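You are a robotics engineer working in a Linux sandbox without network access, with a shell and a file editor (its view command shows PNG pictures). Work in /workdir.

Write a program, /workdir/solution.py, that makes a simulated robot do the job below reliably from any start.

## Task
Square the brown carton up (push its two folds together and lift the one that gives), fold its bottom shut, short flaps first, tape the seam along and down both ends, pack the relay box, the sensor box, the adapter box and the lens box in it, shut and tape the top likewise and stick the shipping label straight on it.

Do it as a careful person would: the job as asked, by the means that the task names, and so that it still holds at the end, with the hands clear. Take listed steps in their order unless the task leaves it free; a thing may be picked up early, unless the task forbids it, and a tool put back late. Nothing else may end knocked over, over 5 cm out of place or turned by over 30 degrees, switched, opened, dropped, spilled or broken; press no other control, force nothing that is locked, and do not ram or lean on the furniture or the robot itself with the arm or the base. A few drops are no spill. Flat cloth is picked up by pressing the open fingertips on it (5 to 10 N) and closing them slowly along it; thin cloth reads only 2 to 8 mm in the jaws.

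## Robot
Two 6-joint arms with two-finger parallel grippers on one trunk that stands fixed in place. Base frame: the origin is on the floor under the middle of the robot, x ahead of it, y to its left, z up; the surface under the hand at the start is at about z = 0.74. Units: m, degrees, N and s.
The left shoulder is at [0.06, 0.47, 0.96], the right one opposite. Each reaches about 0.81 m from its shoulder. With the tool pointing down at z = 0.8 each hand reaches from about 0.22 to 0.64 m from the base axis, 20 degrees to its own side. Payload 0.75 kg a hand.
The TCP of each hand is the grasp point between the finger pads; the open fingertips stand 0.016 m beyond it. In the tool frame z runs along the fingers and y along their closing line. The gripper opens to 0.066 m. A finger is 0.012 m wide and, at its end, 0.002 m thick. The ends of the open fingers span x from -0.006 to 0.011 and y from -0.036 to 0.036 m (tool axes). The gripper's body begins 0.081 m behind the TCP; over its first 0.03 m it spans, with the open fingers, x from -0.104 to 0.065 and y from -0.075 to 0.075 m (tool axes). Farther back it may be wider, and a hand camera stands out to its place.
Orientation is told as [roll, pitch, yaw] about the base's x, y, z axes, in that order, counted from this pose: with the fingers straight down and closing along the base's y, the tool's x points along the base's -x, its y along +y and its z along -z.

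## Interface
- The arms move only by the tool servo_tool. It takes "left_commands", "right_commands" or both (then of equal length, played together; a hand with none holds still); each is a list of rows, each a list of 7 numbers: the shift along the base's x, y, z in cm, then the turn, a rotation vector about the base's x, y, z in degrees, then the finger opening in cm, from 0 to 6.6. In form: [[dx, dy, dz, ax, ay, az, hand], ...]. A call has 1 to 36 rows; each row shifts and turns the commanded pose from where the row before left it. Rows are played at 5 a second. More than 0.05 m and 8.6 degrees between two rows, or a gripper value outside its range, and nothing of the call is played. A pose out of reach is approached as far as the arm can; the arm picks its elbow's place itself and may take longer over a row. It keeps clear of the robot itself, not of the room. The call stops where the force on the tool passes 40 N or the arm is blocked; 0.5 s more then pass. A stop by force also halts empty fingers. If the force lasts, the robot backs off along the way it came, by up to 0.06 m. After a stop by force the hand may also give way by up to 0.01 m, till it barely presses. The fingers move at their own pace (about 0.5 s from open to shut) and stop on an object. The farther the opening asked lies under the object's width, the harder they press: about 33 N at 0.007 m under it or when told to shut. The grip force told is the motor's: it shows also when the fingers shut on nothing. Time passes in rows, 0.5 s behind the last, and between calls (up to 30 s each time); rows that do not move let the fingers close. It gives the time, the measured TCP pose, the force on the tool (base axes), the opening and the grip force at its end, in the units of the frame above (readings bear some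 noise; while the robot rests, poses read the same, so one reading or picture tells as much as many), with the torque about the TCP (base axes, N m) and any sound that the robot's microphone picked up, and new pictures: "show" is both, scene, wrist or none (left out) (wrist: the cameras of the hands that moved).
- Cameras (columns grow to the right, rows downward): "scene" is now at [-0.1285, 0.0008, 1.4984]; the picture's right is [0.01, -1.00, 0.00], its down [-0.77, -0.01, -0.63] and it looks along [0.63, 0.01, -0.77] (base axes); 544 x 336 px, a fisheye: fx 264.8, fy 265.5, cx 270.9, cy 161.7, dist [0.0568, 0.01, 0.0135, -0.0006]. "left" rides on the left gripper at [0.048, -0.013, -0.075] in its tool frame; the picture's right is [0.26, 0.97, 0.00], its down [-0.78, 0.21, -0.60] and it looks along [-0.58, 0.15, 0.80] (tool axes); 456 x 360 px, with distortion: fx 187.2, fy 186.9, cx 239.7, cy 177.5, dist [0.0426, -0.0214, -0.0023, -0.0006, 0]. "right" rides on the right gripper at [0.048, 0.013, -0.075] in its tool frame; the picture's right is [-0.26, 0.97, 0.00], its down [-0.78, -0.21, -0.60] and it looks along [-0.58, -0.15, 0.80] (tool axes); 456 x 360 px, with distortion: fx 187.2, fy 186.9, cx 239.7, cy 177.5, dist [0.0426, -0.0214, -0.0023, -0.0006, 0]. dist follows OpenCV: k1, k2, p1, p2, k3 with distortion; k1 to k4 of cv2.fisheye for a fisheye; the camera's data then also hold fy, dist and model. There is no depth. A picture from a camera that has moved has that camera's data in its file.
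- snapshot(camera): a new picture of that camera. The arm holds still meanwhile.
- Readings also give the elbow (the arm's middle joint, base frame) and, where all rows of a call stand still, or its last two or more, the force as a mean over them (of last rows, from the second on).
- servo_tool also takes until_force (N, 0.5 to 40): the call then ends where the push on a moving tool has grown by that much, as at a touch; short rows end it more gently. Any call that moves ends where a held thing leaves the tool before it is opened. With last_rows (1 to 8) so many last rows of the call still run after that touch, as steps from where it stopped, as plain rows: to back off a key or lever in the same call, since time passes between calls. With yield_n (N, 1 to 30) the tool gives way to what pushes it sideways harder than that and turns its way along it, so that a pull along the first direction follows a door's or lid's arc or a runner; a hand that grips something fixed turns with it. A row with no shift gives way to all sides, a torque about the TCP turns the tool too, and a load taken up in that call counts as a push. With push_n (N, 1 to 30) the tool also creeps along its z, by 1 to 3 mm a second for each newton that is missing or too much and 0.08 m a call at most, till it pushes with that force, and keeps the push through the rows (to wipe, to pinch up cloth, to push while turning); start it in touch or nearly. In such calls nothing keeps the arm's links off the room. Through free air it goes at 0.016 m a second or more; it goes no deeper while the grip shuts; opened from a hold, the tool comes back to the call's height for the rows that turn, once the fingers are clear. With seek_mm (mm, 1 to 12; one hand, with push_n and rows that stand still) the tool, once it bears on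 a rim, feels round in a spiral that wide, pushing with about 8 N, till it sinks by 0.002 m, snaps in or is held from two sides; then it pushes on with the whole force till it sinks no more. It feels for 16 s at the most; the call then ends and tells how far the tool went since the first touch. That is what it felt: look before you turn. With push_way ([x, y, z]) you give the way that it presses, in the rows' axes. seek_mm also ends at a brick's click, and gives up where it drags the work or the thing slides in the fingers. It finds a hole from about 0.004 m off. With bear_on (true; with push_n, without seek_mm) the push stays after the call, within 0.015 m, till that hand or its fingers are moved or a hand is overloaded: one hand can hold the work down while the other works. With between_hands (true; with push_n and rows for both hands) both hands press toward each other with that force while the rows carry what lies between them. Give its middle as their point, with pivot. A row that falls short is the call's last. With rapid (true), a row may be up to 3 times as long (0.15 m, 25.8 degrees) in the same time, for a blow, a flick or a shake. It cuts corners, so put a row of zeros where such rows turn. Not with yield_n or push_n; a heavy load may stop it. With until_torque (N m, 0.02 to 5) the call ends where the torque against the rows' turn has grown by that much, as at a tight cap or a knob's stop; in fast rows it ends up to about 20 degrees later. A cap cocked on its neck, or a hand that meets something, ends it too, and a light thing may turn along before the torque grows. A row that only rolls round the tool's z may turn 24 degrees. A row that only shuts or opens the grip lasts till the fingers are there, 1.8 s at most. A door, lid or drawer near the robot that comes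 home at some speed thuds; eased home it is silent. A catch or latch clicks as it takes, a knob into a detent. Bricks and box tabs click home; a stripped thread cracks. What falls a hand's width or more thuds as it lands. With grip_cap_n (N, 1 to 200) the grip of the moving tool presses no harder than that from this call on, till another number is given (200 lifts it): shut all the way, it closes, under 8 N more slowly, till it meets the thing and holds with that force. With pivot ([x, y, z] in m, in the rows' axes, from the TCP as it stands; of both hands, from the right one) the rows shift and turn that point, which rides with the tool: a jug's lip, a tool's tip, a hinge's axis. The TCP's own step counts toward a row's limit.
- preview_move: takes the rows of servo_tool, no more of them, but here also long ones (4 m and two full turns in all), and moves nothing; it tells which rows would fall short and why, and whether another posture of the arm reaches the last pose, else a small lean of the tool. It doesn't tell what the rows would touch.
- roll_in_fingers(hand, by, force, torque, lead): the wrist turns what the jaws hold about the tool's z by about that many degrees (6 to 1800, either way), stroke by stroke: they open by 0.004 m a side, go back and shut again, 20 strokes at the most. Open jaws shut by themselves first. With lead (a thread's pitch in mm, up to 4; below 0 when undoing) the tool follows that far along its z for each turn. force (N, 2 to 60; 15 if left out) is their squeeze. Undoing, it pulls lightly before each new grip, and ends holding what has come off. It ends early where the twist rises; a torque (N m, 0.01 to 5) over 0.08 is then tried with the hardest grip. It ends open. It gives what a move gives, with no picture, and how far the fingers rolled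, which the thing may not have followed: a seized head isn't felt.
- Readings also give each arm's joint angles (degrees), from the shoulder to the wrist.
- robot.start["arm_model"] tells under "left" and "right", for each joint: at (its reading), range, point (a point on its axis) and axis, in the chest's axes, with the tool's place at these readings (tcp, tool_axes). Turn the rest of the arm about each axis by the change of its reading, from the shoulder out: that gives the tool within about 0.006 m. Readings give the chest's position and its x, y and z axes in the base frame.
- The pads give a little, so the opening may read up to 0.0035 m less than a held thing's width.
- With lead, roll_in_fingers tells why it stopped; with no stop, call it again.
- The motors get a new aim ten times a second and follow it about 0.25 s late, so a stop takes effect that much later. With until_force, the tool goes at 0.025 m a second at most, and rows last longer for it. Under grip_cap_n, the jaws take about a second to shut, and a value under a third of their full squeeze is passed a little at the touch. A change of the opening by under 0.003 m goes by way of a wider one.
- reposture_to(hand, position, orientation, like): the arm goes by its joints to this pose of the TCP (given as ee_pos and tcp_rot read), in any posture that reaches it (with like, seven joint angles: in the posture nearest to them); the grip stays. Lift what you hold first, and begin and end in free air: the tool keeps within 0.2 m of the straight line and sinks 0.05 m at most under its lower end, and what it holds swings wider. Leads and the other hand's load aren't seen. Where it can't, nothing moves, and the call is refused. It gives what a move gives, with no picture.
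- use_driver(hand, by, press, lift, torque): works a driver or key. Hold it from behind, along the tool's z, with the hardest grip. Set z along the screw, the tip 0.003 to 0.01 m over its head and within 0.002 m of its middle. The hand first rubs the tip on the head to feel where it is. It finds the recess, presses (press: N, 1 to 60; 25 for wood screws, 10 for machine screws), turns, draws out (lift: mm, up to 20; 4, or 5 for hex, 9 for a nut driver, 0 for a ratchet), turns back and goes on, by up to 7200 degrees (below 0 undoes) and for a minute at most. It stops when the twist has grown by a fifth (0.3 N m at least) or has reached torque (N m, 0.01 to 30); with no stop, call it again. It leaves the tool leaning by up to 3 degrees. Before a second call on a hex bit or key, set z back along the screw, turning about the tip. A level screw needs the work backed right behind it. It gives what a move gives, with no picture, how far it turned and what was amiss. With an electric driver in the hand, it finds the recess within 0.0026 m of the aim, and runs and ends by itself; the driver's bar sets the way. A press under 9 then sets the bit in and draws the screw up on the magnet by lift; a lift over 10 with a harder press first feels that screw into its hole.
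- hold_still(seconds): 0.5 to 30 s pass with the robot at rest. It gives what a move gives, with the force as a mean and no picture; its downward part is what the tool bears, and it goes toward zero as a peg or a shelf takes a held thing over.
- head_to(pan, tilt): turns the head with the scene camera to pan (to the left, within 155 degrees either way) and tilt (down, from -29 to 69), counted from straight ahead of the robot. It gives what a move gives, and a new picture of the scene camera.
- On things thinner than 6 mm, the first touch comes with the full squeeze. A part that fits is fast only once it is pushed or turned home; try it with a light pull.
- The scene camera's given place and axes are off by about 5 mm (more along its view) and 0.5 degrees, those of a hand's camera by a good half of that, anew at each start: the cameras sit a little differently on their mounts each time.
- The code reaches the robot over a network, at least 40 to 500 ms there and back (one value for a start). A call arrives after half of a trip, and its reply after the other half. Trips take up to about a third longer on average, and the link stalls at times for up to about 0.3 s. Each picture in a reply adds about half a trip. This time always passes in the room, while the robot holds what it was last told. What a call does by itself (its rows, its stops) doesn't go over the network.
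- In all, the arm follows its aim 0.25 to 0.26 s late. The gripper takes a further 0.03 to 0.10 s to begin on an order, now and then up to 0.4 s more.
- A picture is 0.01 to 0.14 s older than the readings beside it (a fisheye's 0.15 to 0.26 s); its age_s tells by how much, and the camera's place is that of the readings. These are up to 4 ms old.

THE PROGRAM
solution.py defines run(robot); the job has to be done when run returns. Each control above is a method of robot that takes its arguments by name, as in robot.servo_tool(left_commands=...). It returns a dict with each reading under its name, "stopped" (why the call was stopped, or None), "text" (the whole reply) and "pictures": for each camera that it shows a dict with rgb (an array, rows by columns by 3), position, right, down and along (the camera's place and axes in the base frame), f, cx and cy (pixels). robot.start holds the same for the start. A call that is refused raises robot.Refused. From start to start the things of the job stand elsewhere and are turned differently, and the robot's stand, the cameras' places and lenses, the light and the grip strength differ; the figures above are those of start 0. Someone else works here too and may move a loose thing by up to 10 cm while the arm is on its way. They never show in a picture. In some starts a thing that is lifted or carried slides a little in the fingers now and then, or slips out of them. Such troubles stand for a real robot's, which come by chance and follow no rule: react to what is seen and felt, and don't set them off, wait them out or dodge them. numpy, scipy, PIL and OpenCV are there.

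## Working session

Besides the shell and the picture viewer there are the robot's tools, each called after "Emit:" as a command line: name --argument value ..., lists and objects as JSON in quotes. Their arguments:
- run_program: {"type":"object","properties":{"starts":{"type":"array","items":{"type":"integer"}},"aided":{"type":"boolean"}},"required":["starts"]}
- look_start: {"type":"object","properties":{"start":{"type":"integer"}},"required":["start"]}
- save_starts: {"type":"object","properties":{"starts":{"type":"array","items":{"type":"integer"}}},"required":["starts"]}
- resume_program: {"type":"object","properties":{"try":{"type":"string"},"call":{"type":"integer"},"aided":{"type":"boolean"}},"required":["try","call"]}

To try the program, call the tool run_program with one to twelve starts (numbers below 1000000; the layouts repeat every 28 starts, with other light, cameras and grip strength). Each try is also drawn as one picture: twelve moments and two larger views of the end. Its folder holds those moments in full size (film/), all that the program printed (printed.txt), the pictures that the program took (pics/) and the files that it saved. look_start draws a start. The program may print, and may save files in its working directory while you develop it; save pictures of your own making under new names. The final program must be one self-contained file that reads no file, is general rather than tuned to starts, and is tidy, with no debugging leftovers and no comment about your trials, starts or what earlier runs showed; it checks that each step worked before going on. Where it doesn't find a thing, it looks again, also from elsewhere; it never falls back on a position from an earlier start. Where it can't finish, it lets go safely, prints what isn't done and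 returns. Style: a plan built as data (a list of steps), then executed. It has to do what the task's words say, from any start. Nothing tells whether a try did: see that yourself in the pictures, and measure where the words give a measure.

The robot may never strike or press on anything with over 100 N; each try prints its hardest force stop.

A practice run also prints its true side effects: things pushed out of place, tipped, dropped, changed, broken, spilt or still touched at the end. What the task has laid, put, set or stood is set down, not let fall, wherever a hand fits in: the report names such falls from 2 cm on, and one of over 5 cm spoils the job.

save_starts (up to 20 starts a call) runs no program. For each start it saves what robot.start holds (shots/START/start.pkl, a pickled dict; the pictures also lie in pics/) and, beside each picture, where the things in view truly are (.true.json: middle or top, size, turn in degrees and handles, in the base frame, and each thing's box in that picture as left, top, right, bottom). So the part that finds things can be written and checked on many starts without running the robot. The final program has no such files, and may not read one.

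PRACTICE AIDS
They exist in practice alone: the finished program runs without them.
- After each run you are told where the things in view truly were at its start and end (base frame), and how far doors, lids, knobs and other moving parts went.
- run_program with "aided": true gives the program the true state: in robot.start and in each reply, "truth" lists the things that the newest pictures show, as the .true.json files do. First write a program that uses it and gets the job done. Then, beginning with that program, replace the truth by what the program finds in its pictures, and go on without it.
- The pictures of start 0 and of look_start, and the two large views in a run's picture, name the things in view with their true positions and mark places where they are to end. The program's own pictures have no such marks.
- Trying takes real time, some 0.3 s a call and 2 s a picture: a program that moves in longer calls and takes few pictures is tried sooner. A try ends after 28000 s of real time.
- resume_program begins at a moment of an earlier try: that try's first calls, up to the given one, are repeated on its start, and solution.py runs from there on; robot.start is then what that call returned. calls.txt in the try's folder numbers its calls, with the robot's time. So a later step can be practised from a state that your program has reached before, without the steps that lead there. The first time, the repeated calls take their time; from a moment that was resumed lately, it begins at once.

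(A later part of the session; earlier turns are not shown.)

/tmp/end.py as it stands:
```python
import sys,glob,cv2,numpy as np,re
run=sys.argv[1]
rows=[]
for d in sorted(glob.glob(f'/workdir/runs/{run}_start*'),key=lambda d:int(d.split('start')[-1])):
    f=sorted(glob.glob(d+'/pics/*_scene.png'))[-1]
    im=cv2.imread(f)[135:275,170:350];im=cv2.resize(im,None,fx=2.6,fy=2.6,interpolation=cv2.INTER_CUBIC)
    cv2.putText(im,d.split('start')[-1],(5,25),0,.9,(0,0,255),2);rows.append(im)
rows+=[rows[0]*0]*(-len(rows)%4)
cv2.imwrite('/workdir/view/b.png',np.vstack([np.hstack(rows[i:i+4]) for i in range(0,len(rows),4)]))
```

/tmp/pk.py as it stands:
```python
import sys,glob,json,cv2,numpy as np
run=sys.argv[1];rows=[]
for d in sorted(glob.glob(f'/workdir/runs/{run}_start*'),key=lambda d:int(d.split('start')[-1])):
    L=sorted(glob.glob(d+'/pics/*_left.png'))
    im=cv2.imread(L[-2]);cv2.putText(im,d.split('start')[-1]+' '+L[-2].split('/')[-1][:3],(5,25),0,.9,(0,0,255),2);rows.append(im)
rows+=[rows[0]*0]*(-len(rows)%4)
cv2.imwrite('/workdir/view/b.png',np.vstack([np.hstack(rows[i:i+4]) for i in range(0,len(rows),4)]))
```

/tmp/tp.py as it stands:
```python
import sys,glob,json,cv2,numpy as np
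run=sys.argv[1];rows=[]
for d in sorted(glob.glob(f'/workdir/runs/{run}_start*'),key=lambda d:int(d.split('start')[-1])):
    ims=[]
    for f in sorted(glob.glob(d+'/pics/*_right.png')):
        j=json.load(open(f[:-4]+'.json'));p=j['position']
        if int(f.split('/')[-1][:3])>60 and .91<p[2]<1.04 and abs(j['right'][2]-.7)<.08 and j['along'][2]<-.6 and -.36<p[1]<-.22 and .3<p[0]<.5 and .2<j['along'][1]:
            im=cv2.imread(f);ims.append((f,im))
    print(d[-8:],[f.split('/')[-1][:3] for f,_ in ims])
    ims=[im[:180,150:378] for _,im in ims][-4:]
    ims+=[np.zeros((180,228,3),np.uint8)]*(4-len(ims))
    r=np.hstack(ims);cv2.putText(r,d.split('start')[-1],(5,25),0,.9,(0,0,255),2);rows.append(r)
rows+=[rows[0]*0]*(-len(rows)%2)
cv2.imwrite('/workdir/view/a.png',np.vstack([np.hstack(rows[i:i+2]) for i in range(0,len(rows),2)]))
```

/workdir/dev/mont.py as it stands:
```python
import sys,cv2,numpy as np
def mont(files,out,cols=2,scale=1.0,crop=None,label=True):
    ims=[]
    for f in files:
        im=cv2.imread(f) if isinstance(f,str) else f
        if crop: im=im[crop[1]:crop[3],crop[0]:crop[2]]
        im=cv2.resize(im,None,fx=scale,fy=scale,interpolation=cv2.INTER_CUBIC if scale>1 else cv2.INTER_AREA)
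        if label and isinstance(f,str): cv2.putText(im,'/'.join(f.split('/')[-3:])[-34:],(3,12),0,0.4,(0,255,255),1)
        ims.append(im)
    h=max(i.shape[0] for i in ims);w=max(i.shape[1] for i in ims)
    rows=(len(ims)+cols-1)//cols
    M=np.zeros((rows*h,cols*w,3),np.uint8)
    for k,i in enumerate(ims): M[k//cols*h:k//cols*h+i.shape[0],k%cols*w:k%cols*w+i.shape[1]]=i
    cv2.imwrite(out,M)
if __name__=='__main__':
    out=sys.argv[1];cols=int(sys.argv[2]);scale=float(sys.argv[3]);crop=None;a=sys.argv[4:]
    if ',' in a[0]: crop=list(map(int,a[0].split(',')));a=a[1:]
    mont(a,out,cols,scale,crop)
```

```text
Step 21: fold the long top flaps.
Step 22: tape the top seam from one end.
Step 23: turn the carton a quarter round.
Step 24: turn it another quarter.
Step 25: tape the top seam from the other end.
Step 26: make room for the label.
Step 27: take the label.
Step 28: stick the label on.
Step 29: look at the label.
Step 30: clear the hands.
The carton is packed, taped and labelled.

start 212: the program ran to its end; ended at 954 s after 419 calls; force stops 0; side effects: none; picture: runs/079_start212/film.png
truly, at the start (base frame, m): relay box middle [0.465, 0.231, 0.755], turned 0.0 degrees; brown carton inside top [0.394, 0.018, 0.818], turned -118.0 degrees; sensor box middle [0.311, 0.225, 0.756], turned 22.0 degrees; adapter box middle [0.615, 0.098, 0.757], turned -100.0 degrees; lens box middle [0.632, 0.215, 0.762], turned 11.0 degrees; shipping label middle [0.65, -0.138, 0.815], turned -93.0 degrees; brown carton back bottom flap middle [0.283, -0.092, 0.751], turned to 0.0 degrees (shut 90.0, open 0.0); brown carton back wall middle [0.361, -0.135, 0.751], turned to 178.0 degrees (shut 90.0, open 0.0); brown carton left bottom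 flap middle [0.373, 0.064, 0.748], turned to 0.0 degrees (shut 90.0, open 0.0); brown carton back top flap middle [0.44, -0.177, 0.751], turned to 0.0 degrees (shut 90.0, open 0.0); brown carton front bottom flap middle [0.355, 0.039, 0.742], turned to 0.0 degrees (shut 90.0, open 0.0); brown carton left wall middle [0.447, 0.024, 0.748], turned to 2.0 degrees (shut 90.0, open 0.0); brown carton front top flap middle [0.511, -0.045, 0.742], turned to 0.0 degrees (shut 90.0, open 0.0); brown carton left top flap middle [0.522, -0.017, 0.748], turned to 0.0 degrees (shut 90.0, open 0.0); red tape gun middle [0.459, -0.313, 0.769], turned 5.0 degrees; label feeder middle [0.676, -0.139, 0.777], turned -93.0 degrees
truly, at the end (base frame, m): brown carton middle [0.41, 0.107, 0.792], turned -72.0 degrees; shipping label middle [0.321, 0.052, 0.845], turned 17.0 degrees; brown carton right top flap middle [0.358, 0.021, 0.839], turned to 90.0 degrees (shut 90.0, open 0.0); brown carton right wall middle [0.368, -0.016, 0.792], turned to 92.1 degrees (shut 90.0, open 0.0); brown carton back top flap middle [0.298, 0.077, 0.843], turned to 90.3 degrees (shut 90.0, open 0.0); brown carton front top flap middle [0.373, 0.095, 0.843], turned to 90.2 degrees (shut 90.0, open 0.0); brown carton back wall middle [0.262, 0.065, 0.792], turned to 87.9 degrees (shut 90.0, open 0.0); brown carton left top flap middle [0.313, 0.151, 0.839], turned to 90.0 degrees (shut 90.0, open 0.0); brown carton left wall middle [0.303, 0.188, 0.792], turned to 92.1 degrees (shut 90.0, open 0.0); red tape gun middle [0.466, -0.318, 0.769], turned 2.0 degrees; label feeder middle [0.676, -0.139, 0.777], turned -93.0 degrees
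truly, parts that move: brown carton back bottom flap turns from 90 (shut) to 0 (open) degrees: 0 at the start, -0.5 to 90.3 on the way, 90 at the end; brown carton back wall turns from 90 (shut) to 0 (open) degrees: 178 at the start, 45 to 178 on the way, 87.9 at the end; brown carton left bottom flap turns from 90 (shut) to 0 (open) degrees: 0 at the start, 0 to 138.7 on the way, 89.7 at the end; brown carton back top flap turns from 90 (shut) to 0 (open) degrees: 0 at the start, -59.7 to 90.3 on the way, 90.3 at the end; brown carton front bottom flap turns from 90 (shut) to 0 (open) degrees: 0 at the start, 0 to 90.3 on the way, 90 at the end; brown carton left wall turns from 90 (shut) to 0 (open) degrees: 2 at the start, 2 to 135 on the way, 92.1 at the end; brown carton front top flap turns from 90 (shut) to 0 (open) degrees: 0 at the start, -63.6 to 90.3 on the way, 90.2 at the end; brown carton left top flap turns from 90 (shut) to 0 (open) degrees: 0 at the start, 0 to 119.3 on the way, 90 at the end
Step 1: calibrate the arms and cameras.
Step 2: find the things.
Step 3: make room for the carton.
Step 4: square the carton up.
Step 5: stand it bottom up.
Step 6: fold the short bottom flaps.
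Step 7: fold the long bottom flaps.
Step 8: tape the bottom seam from one end.
Step 9: turn the carton a quarter round.
Step 10: turn it another quarter.
Step 11: tape the bottom seam from the other end.
Step 12: turn the carton upright.
Step 13: spread the long top flaps.
Step 14: pack the relay box.
Step 15: pack the sensor box.
Step 16: draw the lens box near.
Step 17: pack the adapter box.
Step 18: pack the lens box.
Step 19: set the carton straight.
Step 20: fold the short top flaps.
Step 21: fold the long top flaps.
Step 22: tape the top seam from one end.
Step 23: turn the carton a quarter round.
Step 24: turn it another quarter.
Step 25: tape the top seam from the other end.
Step 26: make room for the label.
Step 27: take the label.
Step 28: stick the label on.
Step 29: look at the label.
Step 30: clear the hands.
The carton is packed, taped and labelled.

start 213: the program ran to its end; ended at 976 s after 425 calls; force stops 0; side effects: none; picture: runs/079_start213/film.png
truly, at the start (base frame, m): brown carton middle [0.41, 0.03, 0.742], turned -90.0 degrees; relay box middle [0.47, 0.22, 0.755], turned 3.0 degrees; brown carton inside top [0.365, 0.03, 0.818], turned -90.0 degrees; sensor box middle [0.335, 0.22, 0.756], turned -2.0 degrees; adapter box middle [0.605, 0.08, 0.757], turned -86.0 degrees; lens box middle [0.595, 0.21, 0.762], turned -5.0 degrees; shipping label middle [0.635, -0.115, 0.815], turned -90.0 degrees; brown carton back bottom flap middle [0.321, -0.12, 0.751], turned to 0.0 degrees (shut 90.0, open 0.0); brown carton back wall middle [0.41, -0.12, 0.751], turned to 178.0 degrees (shut 90.0, open 0.0); brown carton front bottom flap middle [0.321, 0.03, 0.742], turned to 0.0 degrees (shut 90.0, open 0.0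); brown carton left bottom flap middle [0.325, 0.06, 0.748], turned to 0.0 degrees (shut 90.0, open 0.0); brown carton back top flap middle [0.499, -0.12, 0.751], turned to 0.0 degrees (shut 90.0, open 0.0); brown carton left wall middle [0.41, 0.06, 0.748], turned to 2.0 degrees (shut 90.0, open 0.0); brown carton front top flap middle [0.499, 0.03, 0.742], turned to 0.0 degrees (shut 90.0, open 0.0); brown carton left top flap middle [0.495, 0.06, 0.748], turned to 0.0 degrees (shut 90.0, open 0.0); red tape gun middle [0.459, -0.313, 0.769], turned 5.0 degrees
truly, at the end (base frame, m): brown carton middle [0.401, 0.113, 0.792], turned -70.0 degrees; shipping label middle [0.306, 0.066, 0.845], turned 20.0 degrees; brown carton right top flap middle [0.353, 0.025, 0.839], turned to 90.0 degrees (shut 90.0, open 0.0); brown carton right wall middle [0.364, -0.011, 0.792], turned to 92.2 degrees (shut 90.0, open 0.0); brown carton back top flap middle [0.29, 0.078, 0.843], turned to 90.3 degrees (shut 90.0, open 0.0); brown carton front top flap middle [0.365, 0.1, 0.843], turned to 90.3 degrees (shut 90.0, open 0.0); brown carton back wall middle [0.254, 0.065, 0.792], turned to 87.8 degrees (shut 90.0, open 0.0); brown carton left top flap middle [0.302, 0.153, 0.839], turned to 90.0 degrees (shut 90.0, open 0.0); brown carton left wall middle [0.29, 0.189, 0.792], turned to 92.2 degrees (shut 90.0, open 0.0); red tape gun middle [0.458, -0.311, 0.769], turned 4.0 degrees; label feeder middle [0.661, -0.115, 0.777], turned -90.0 degrees
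truly, parts that move: brown carton back bottom flap turns from 90 (shut) to 0 (open) degrees: 0 at the start, 0 to 90.3 on the way, 90 at the end; brown carton back wall turns from 90 (shut) to 0 (open) degrees: 178 at the start, 45 to 178 on the way, 87.8 at the end; brown carton front bottom flap turns from 90 (shut) to 0 (open) degrees: 0 at the start, 0 to 90.3 on the way, 90 at the end; brown carton left bottom flap turns from 90 (shut) to 0 (open) degrees: 0 at the start, 0 to 137.9 on the way, 89.7 at the end; brown carton back top flap turns from 90 (shut) to 0 (open) degrees: 0 at the start, -62.5 to 90.3 on the way, 90.3 at the end; brown carton left wall turns from 90 (shut) to 0 (open) degrees: 2 at the start, 2 to 135 on the way, 92.2 at the end; brown carton front top flap turns from 90 (shut) to 0 (open) degrees: 0 at the start, -67.3 to 90.3 on the way, 90.3 at the end; brown carton left top flap turns from 90 (shut) to 0 (open) degrees: 0 at the start, 0 to 120.8 on the way, 90 at the end
Step 1: calibrate the arms and cameras.
Step 2: find the things.
Step 3: make room for the carton.
Step 4: square the carton up.
Step 5: stand it bottom up.
Step 6: fold the short bottom flaps.
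Step 7: fold the long bottom flaps.
Step 8: tape the bottom seam from one end.
Step 9: turn the carton a quarter round.
Step 10: turn it another quarter.
Step 11: tape the bottom seam from the other end.
Step 12: turn the carton upright.
Step 13: spread the long top flaps.
Step 14: pack the relay box.
Step 15: pack the sensor box.
Step 16: draw the lens box near.
Step 17: pack the adapter box.
Step 18: pack the lens box.
Step 19: set the carton straight.
Step 20: fold the short top flaps.
Step 21: fold the long top flaps.
Step 22: tape the top seam from one end.
Step 23: turn the carton a quarter round.
Step 24: turn it another quarter.
Step 25: tape the top seam from the other end.
Step 26: make room for the label.
Step 27: take the label.
Step 28: stick the label on.
Step 29: look at the label.
Step 30: clear the hands.
The carton is packed, taped and labelled.
```

```bash
cd /workdir && cmp solution.py runs/079_start196/solution.py && echo same; python3 /tmp/end.py 079 && cp view/b.png view/c.png; python3 /tmp/pk.py 079; python3 /tmp/tp.py 079 >/dev/null; ls runs/079_start201/pics/*.png | tail -16 | xargs -n1 basename | tr '\n' ' '; python3 dev/mont.py view/d.png 4 0.85 $(ls runs/079_start201/pics/*.png | tail -16); tail -40 runs/079_start201/calls.txt | tr '\n' ';'; ls runs/079_start201/film
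```

```text
same
136_right.png 139_scene.png 141_right.png 149_right.png 160_right.png 166_scene.png 167_scene.png 170_scene.png 172_right.png 174_scene.png 176_scene.png 181_right.png 185_scene.png 187_scene.png 189_left.png 192_right.png 132 304.1 s servo_tool;133 305.7 s servo_tool;134 307.1 s servo_tool;135 310.6 s servo_tool;136 316.5 s servo_tool;137 316.6 s snapshot;138 319.4 s servo_tool;139 321.4 s servo_tool;140 323.6 s servo_tool;141 328.2 s servo_tool;142 328.3 s snapshot;143 328.6 s snapshot;144 334.4 s servo_tool;145 335.3 s servo_tool;146 335.4 s snapshot;147 341.9 s servo_tool;148 342.0 s snapshot;149 349.8 s servo_tool;150 349.9 s snapshot;151 356.2 s servo_tool;152 356.3 s snapshot;153 359.6 s servo_tool;154 361.0 s servo_tool;155 365.0 s servo_tool;156 366.4 s servo_tool;157 366.5 s snapshot;158 369.3 s servo_tool;159 375.3 s servo_tool;160 375.4 s snapshot;161 381.6 s servo_tool;162 381.6 s snapshot;163 387.8 s servo_tool;164 387.9 s snapshot;165 395.4 s servo_tool;166 401.5 s servo_tool;167 401.6 s snapshot;168 404.3 s servo_tool;169 406.3 s servo_tool;170 408.5 s servo_tool;171 410.1 s servo_tool;00_0s.png
01_33s.png
02_84s.png
03_91s.png
04_117s.png
05_163s.png
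06_227s.png
07_277s.png
08_328s.png
09_335s.png
10_375s.png
11_410s.png
```

View /workdir/view/d.png

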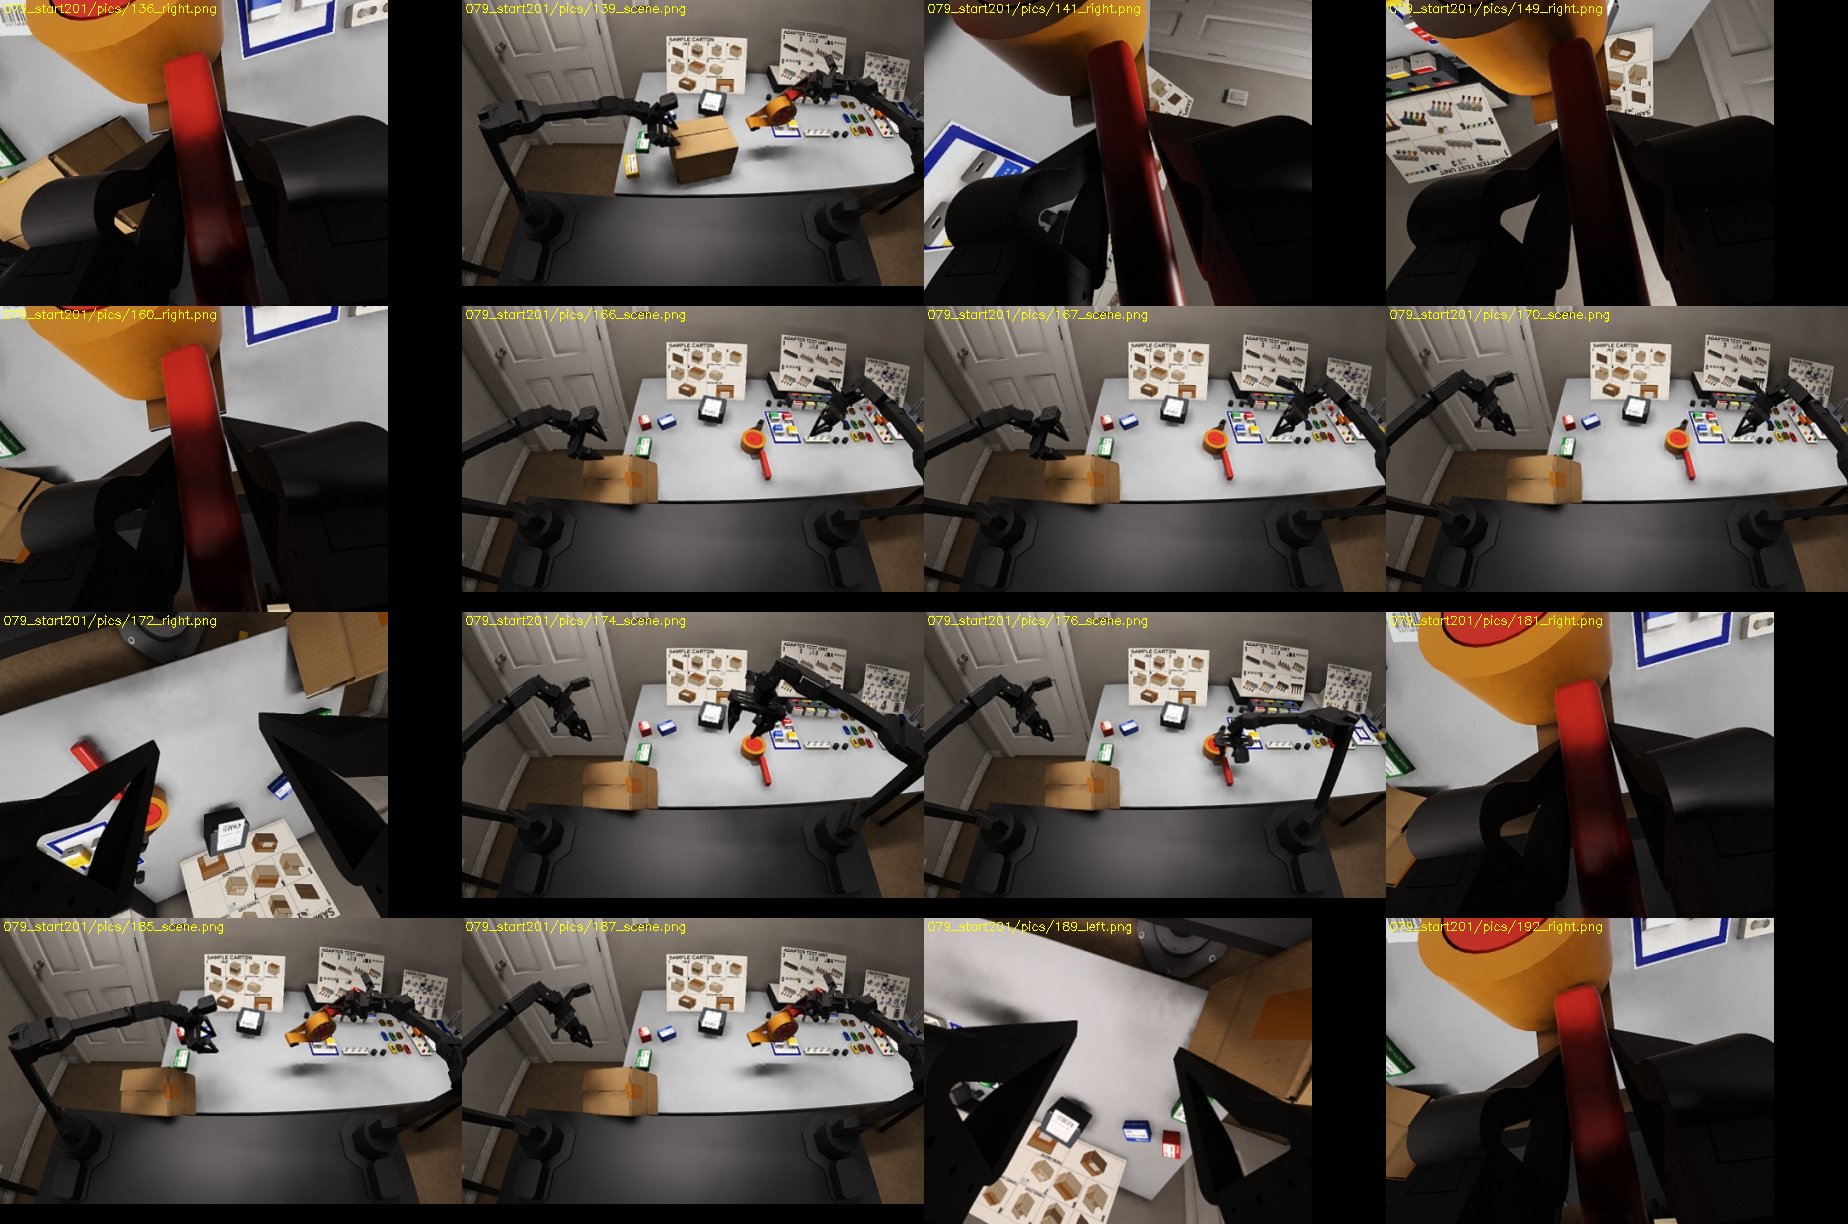

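View /workdir/view/c.png

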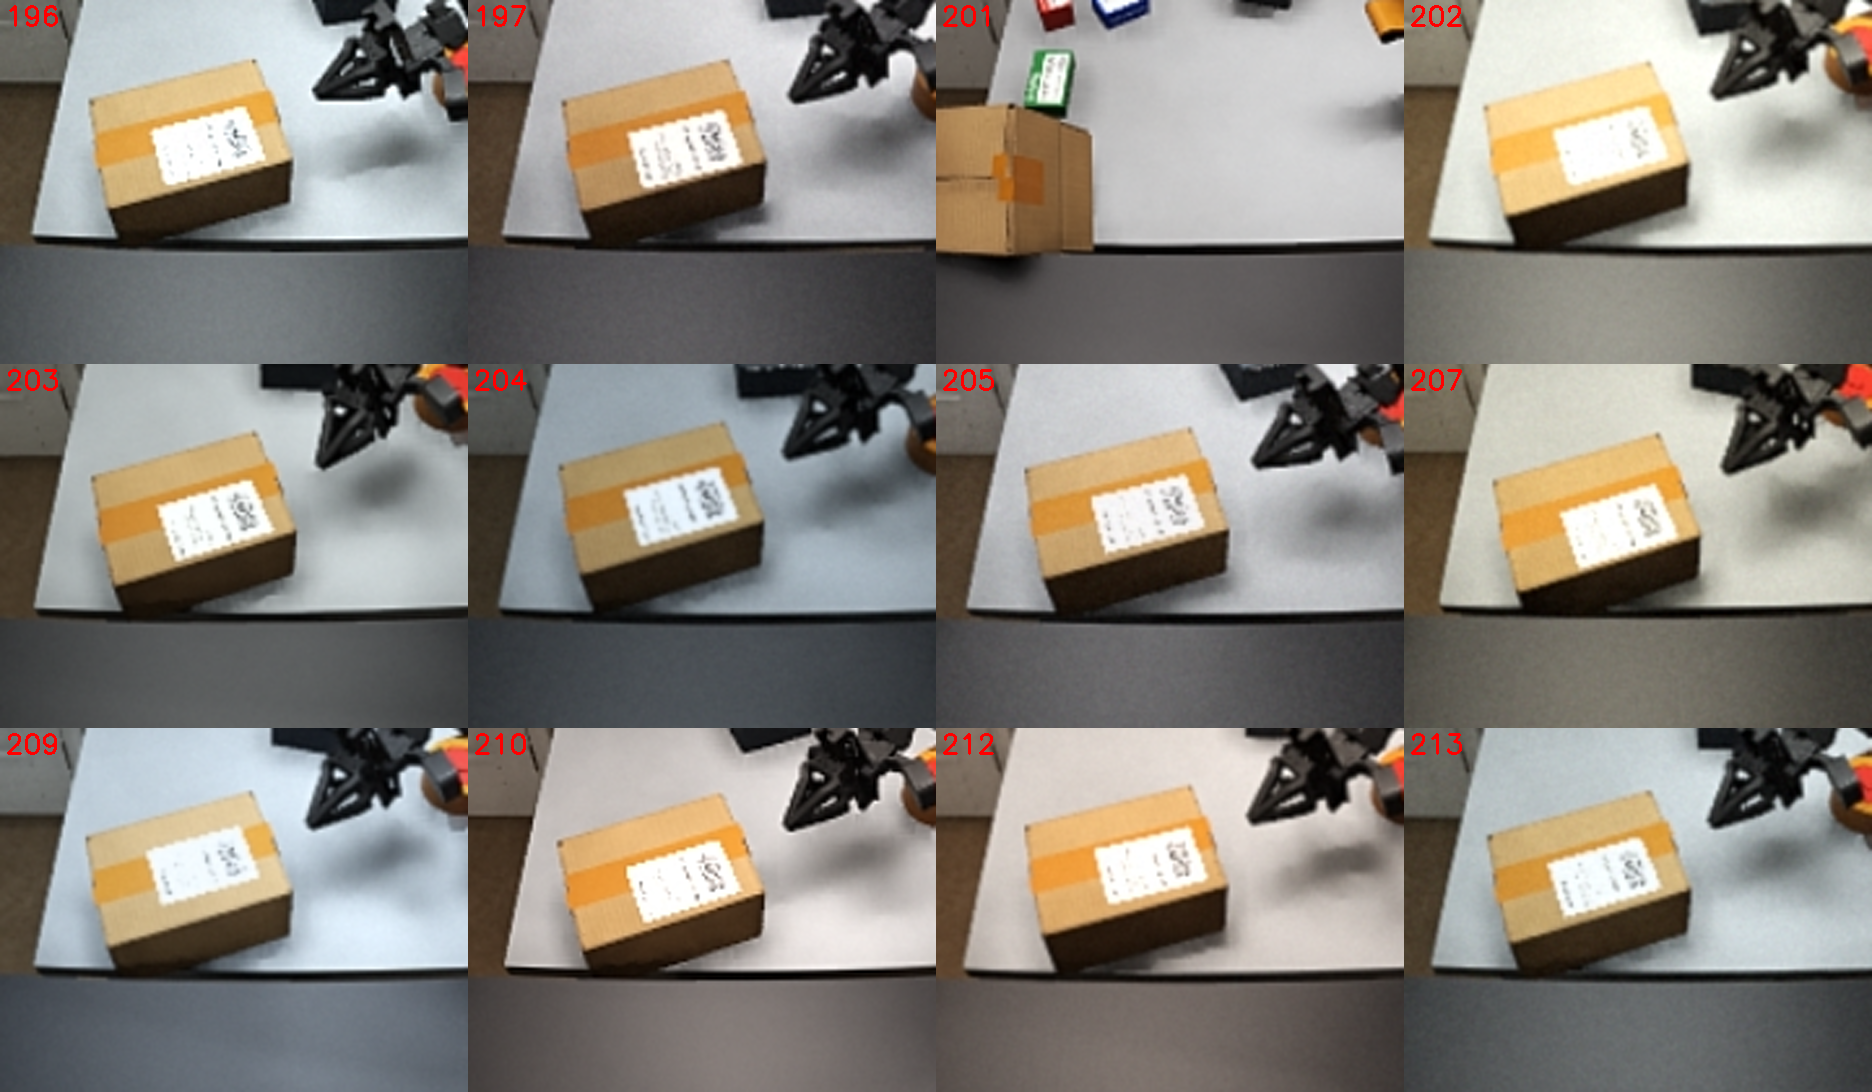

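View /workdir/view/a.png

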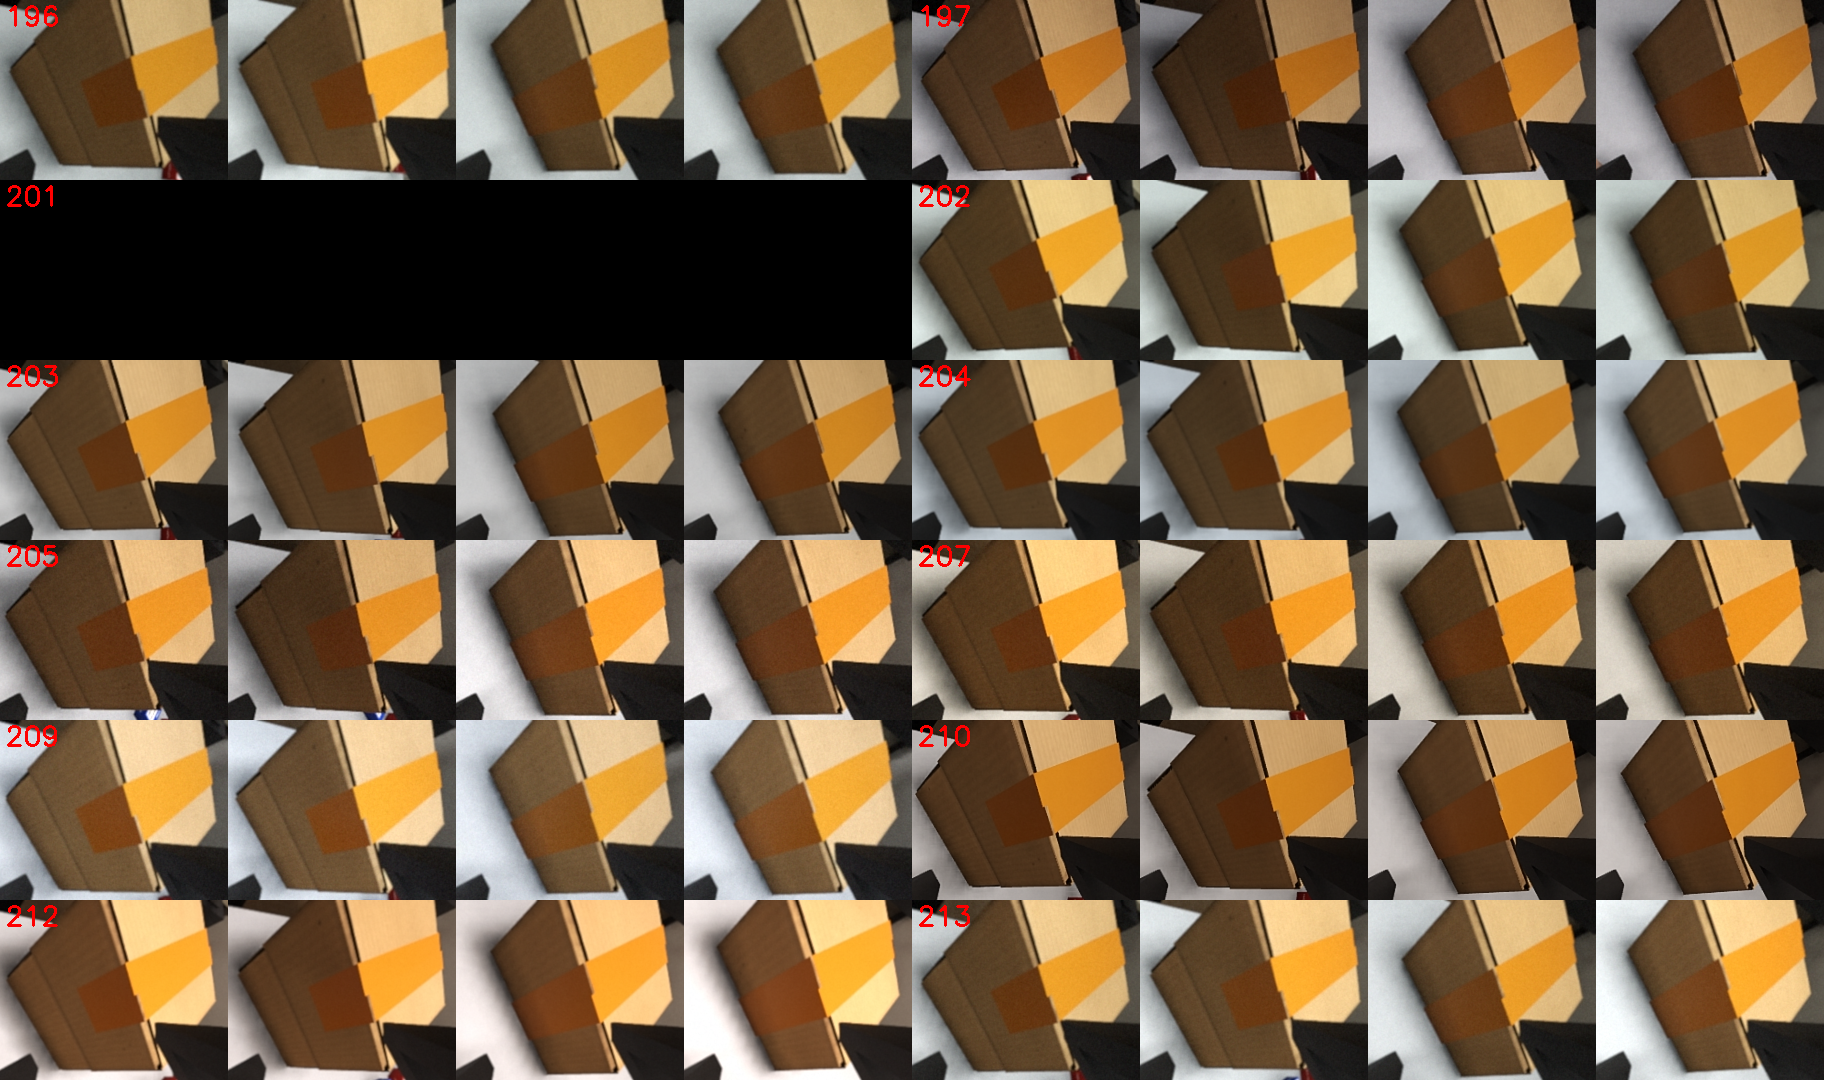

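View /workdir/view/b.png

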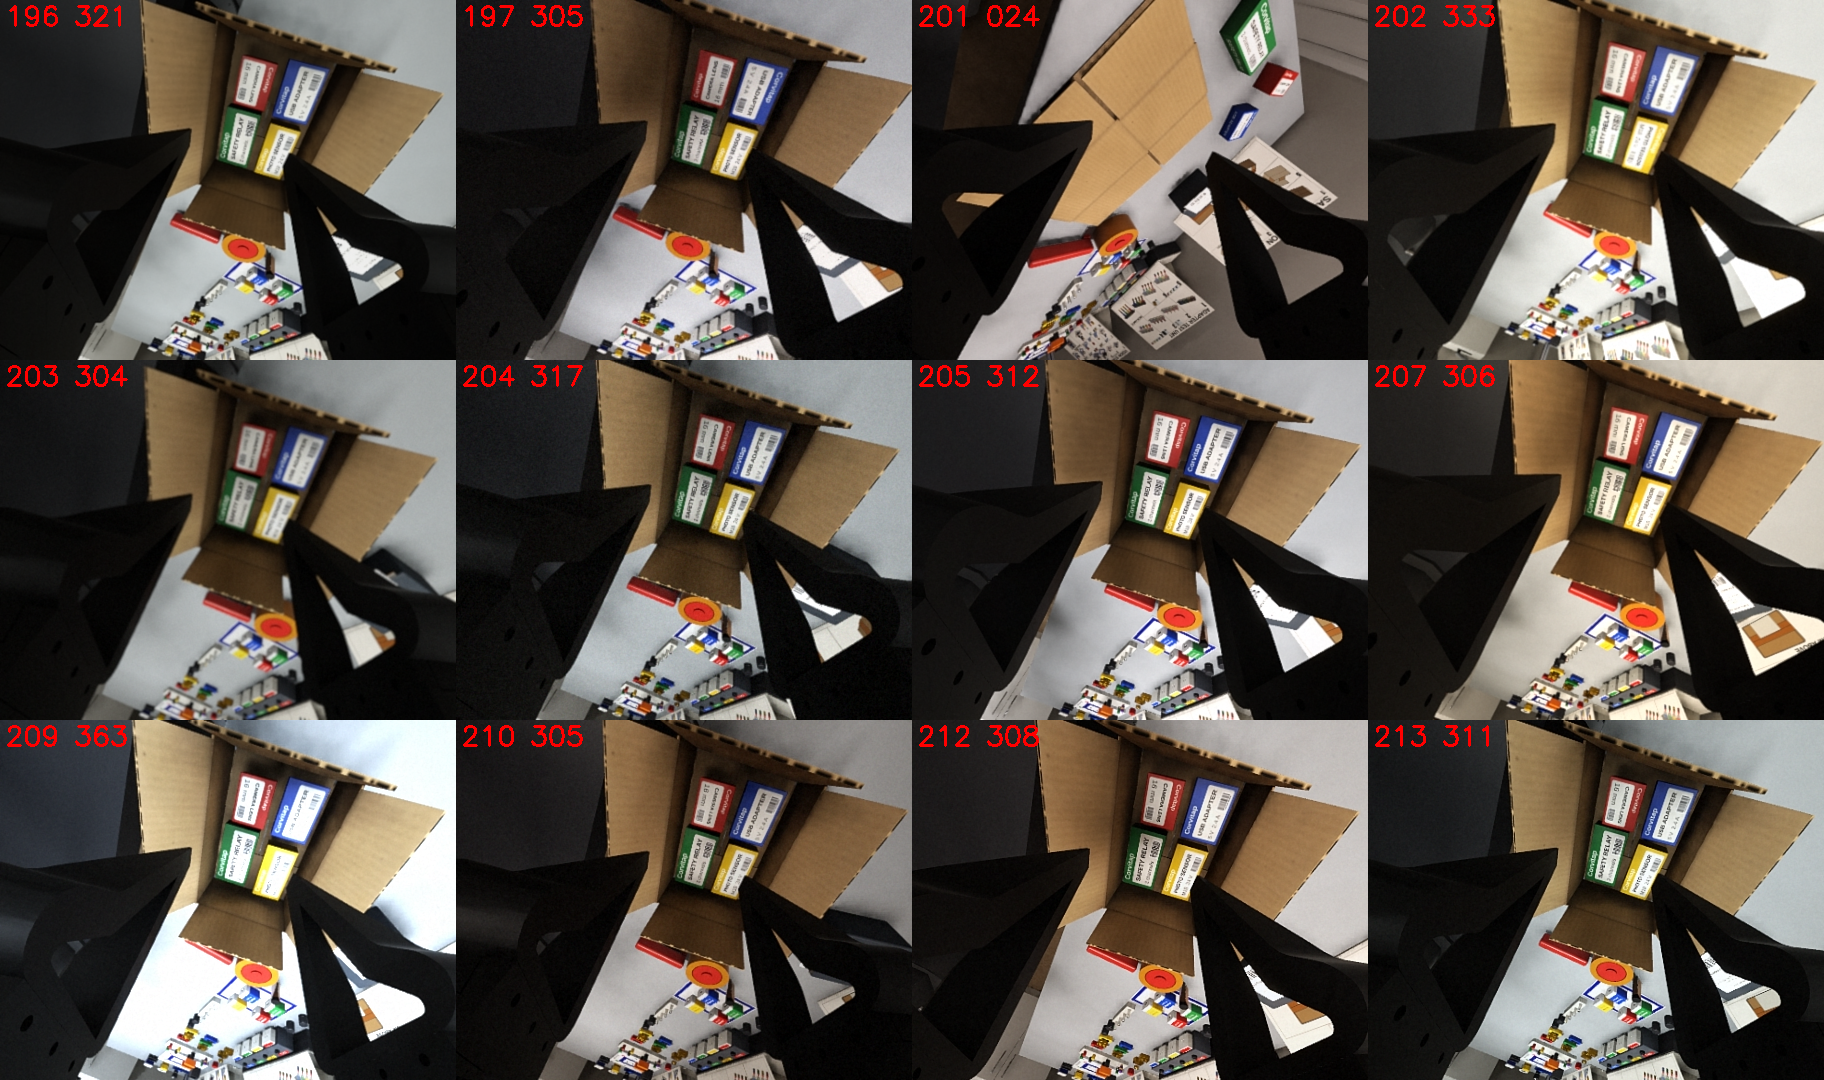

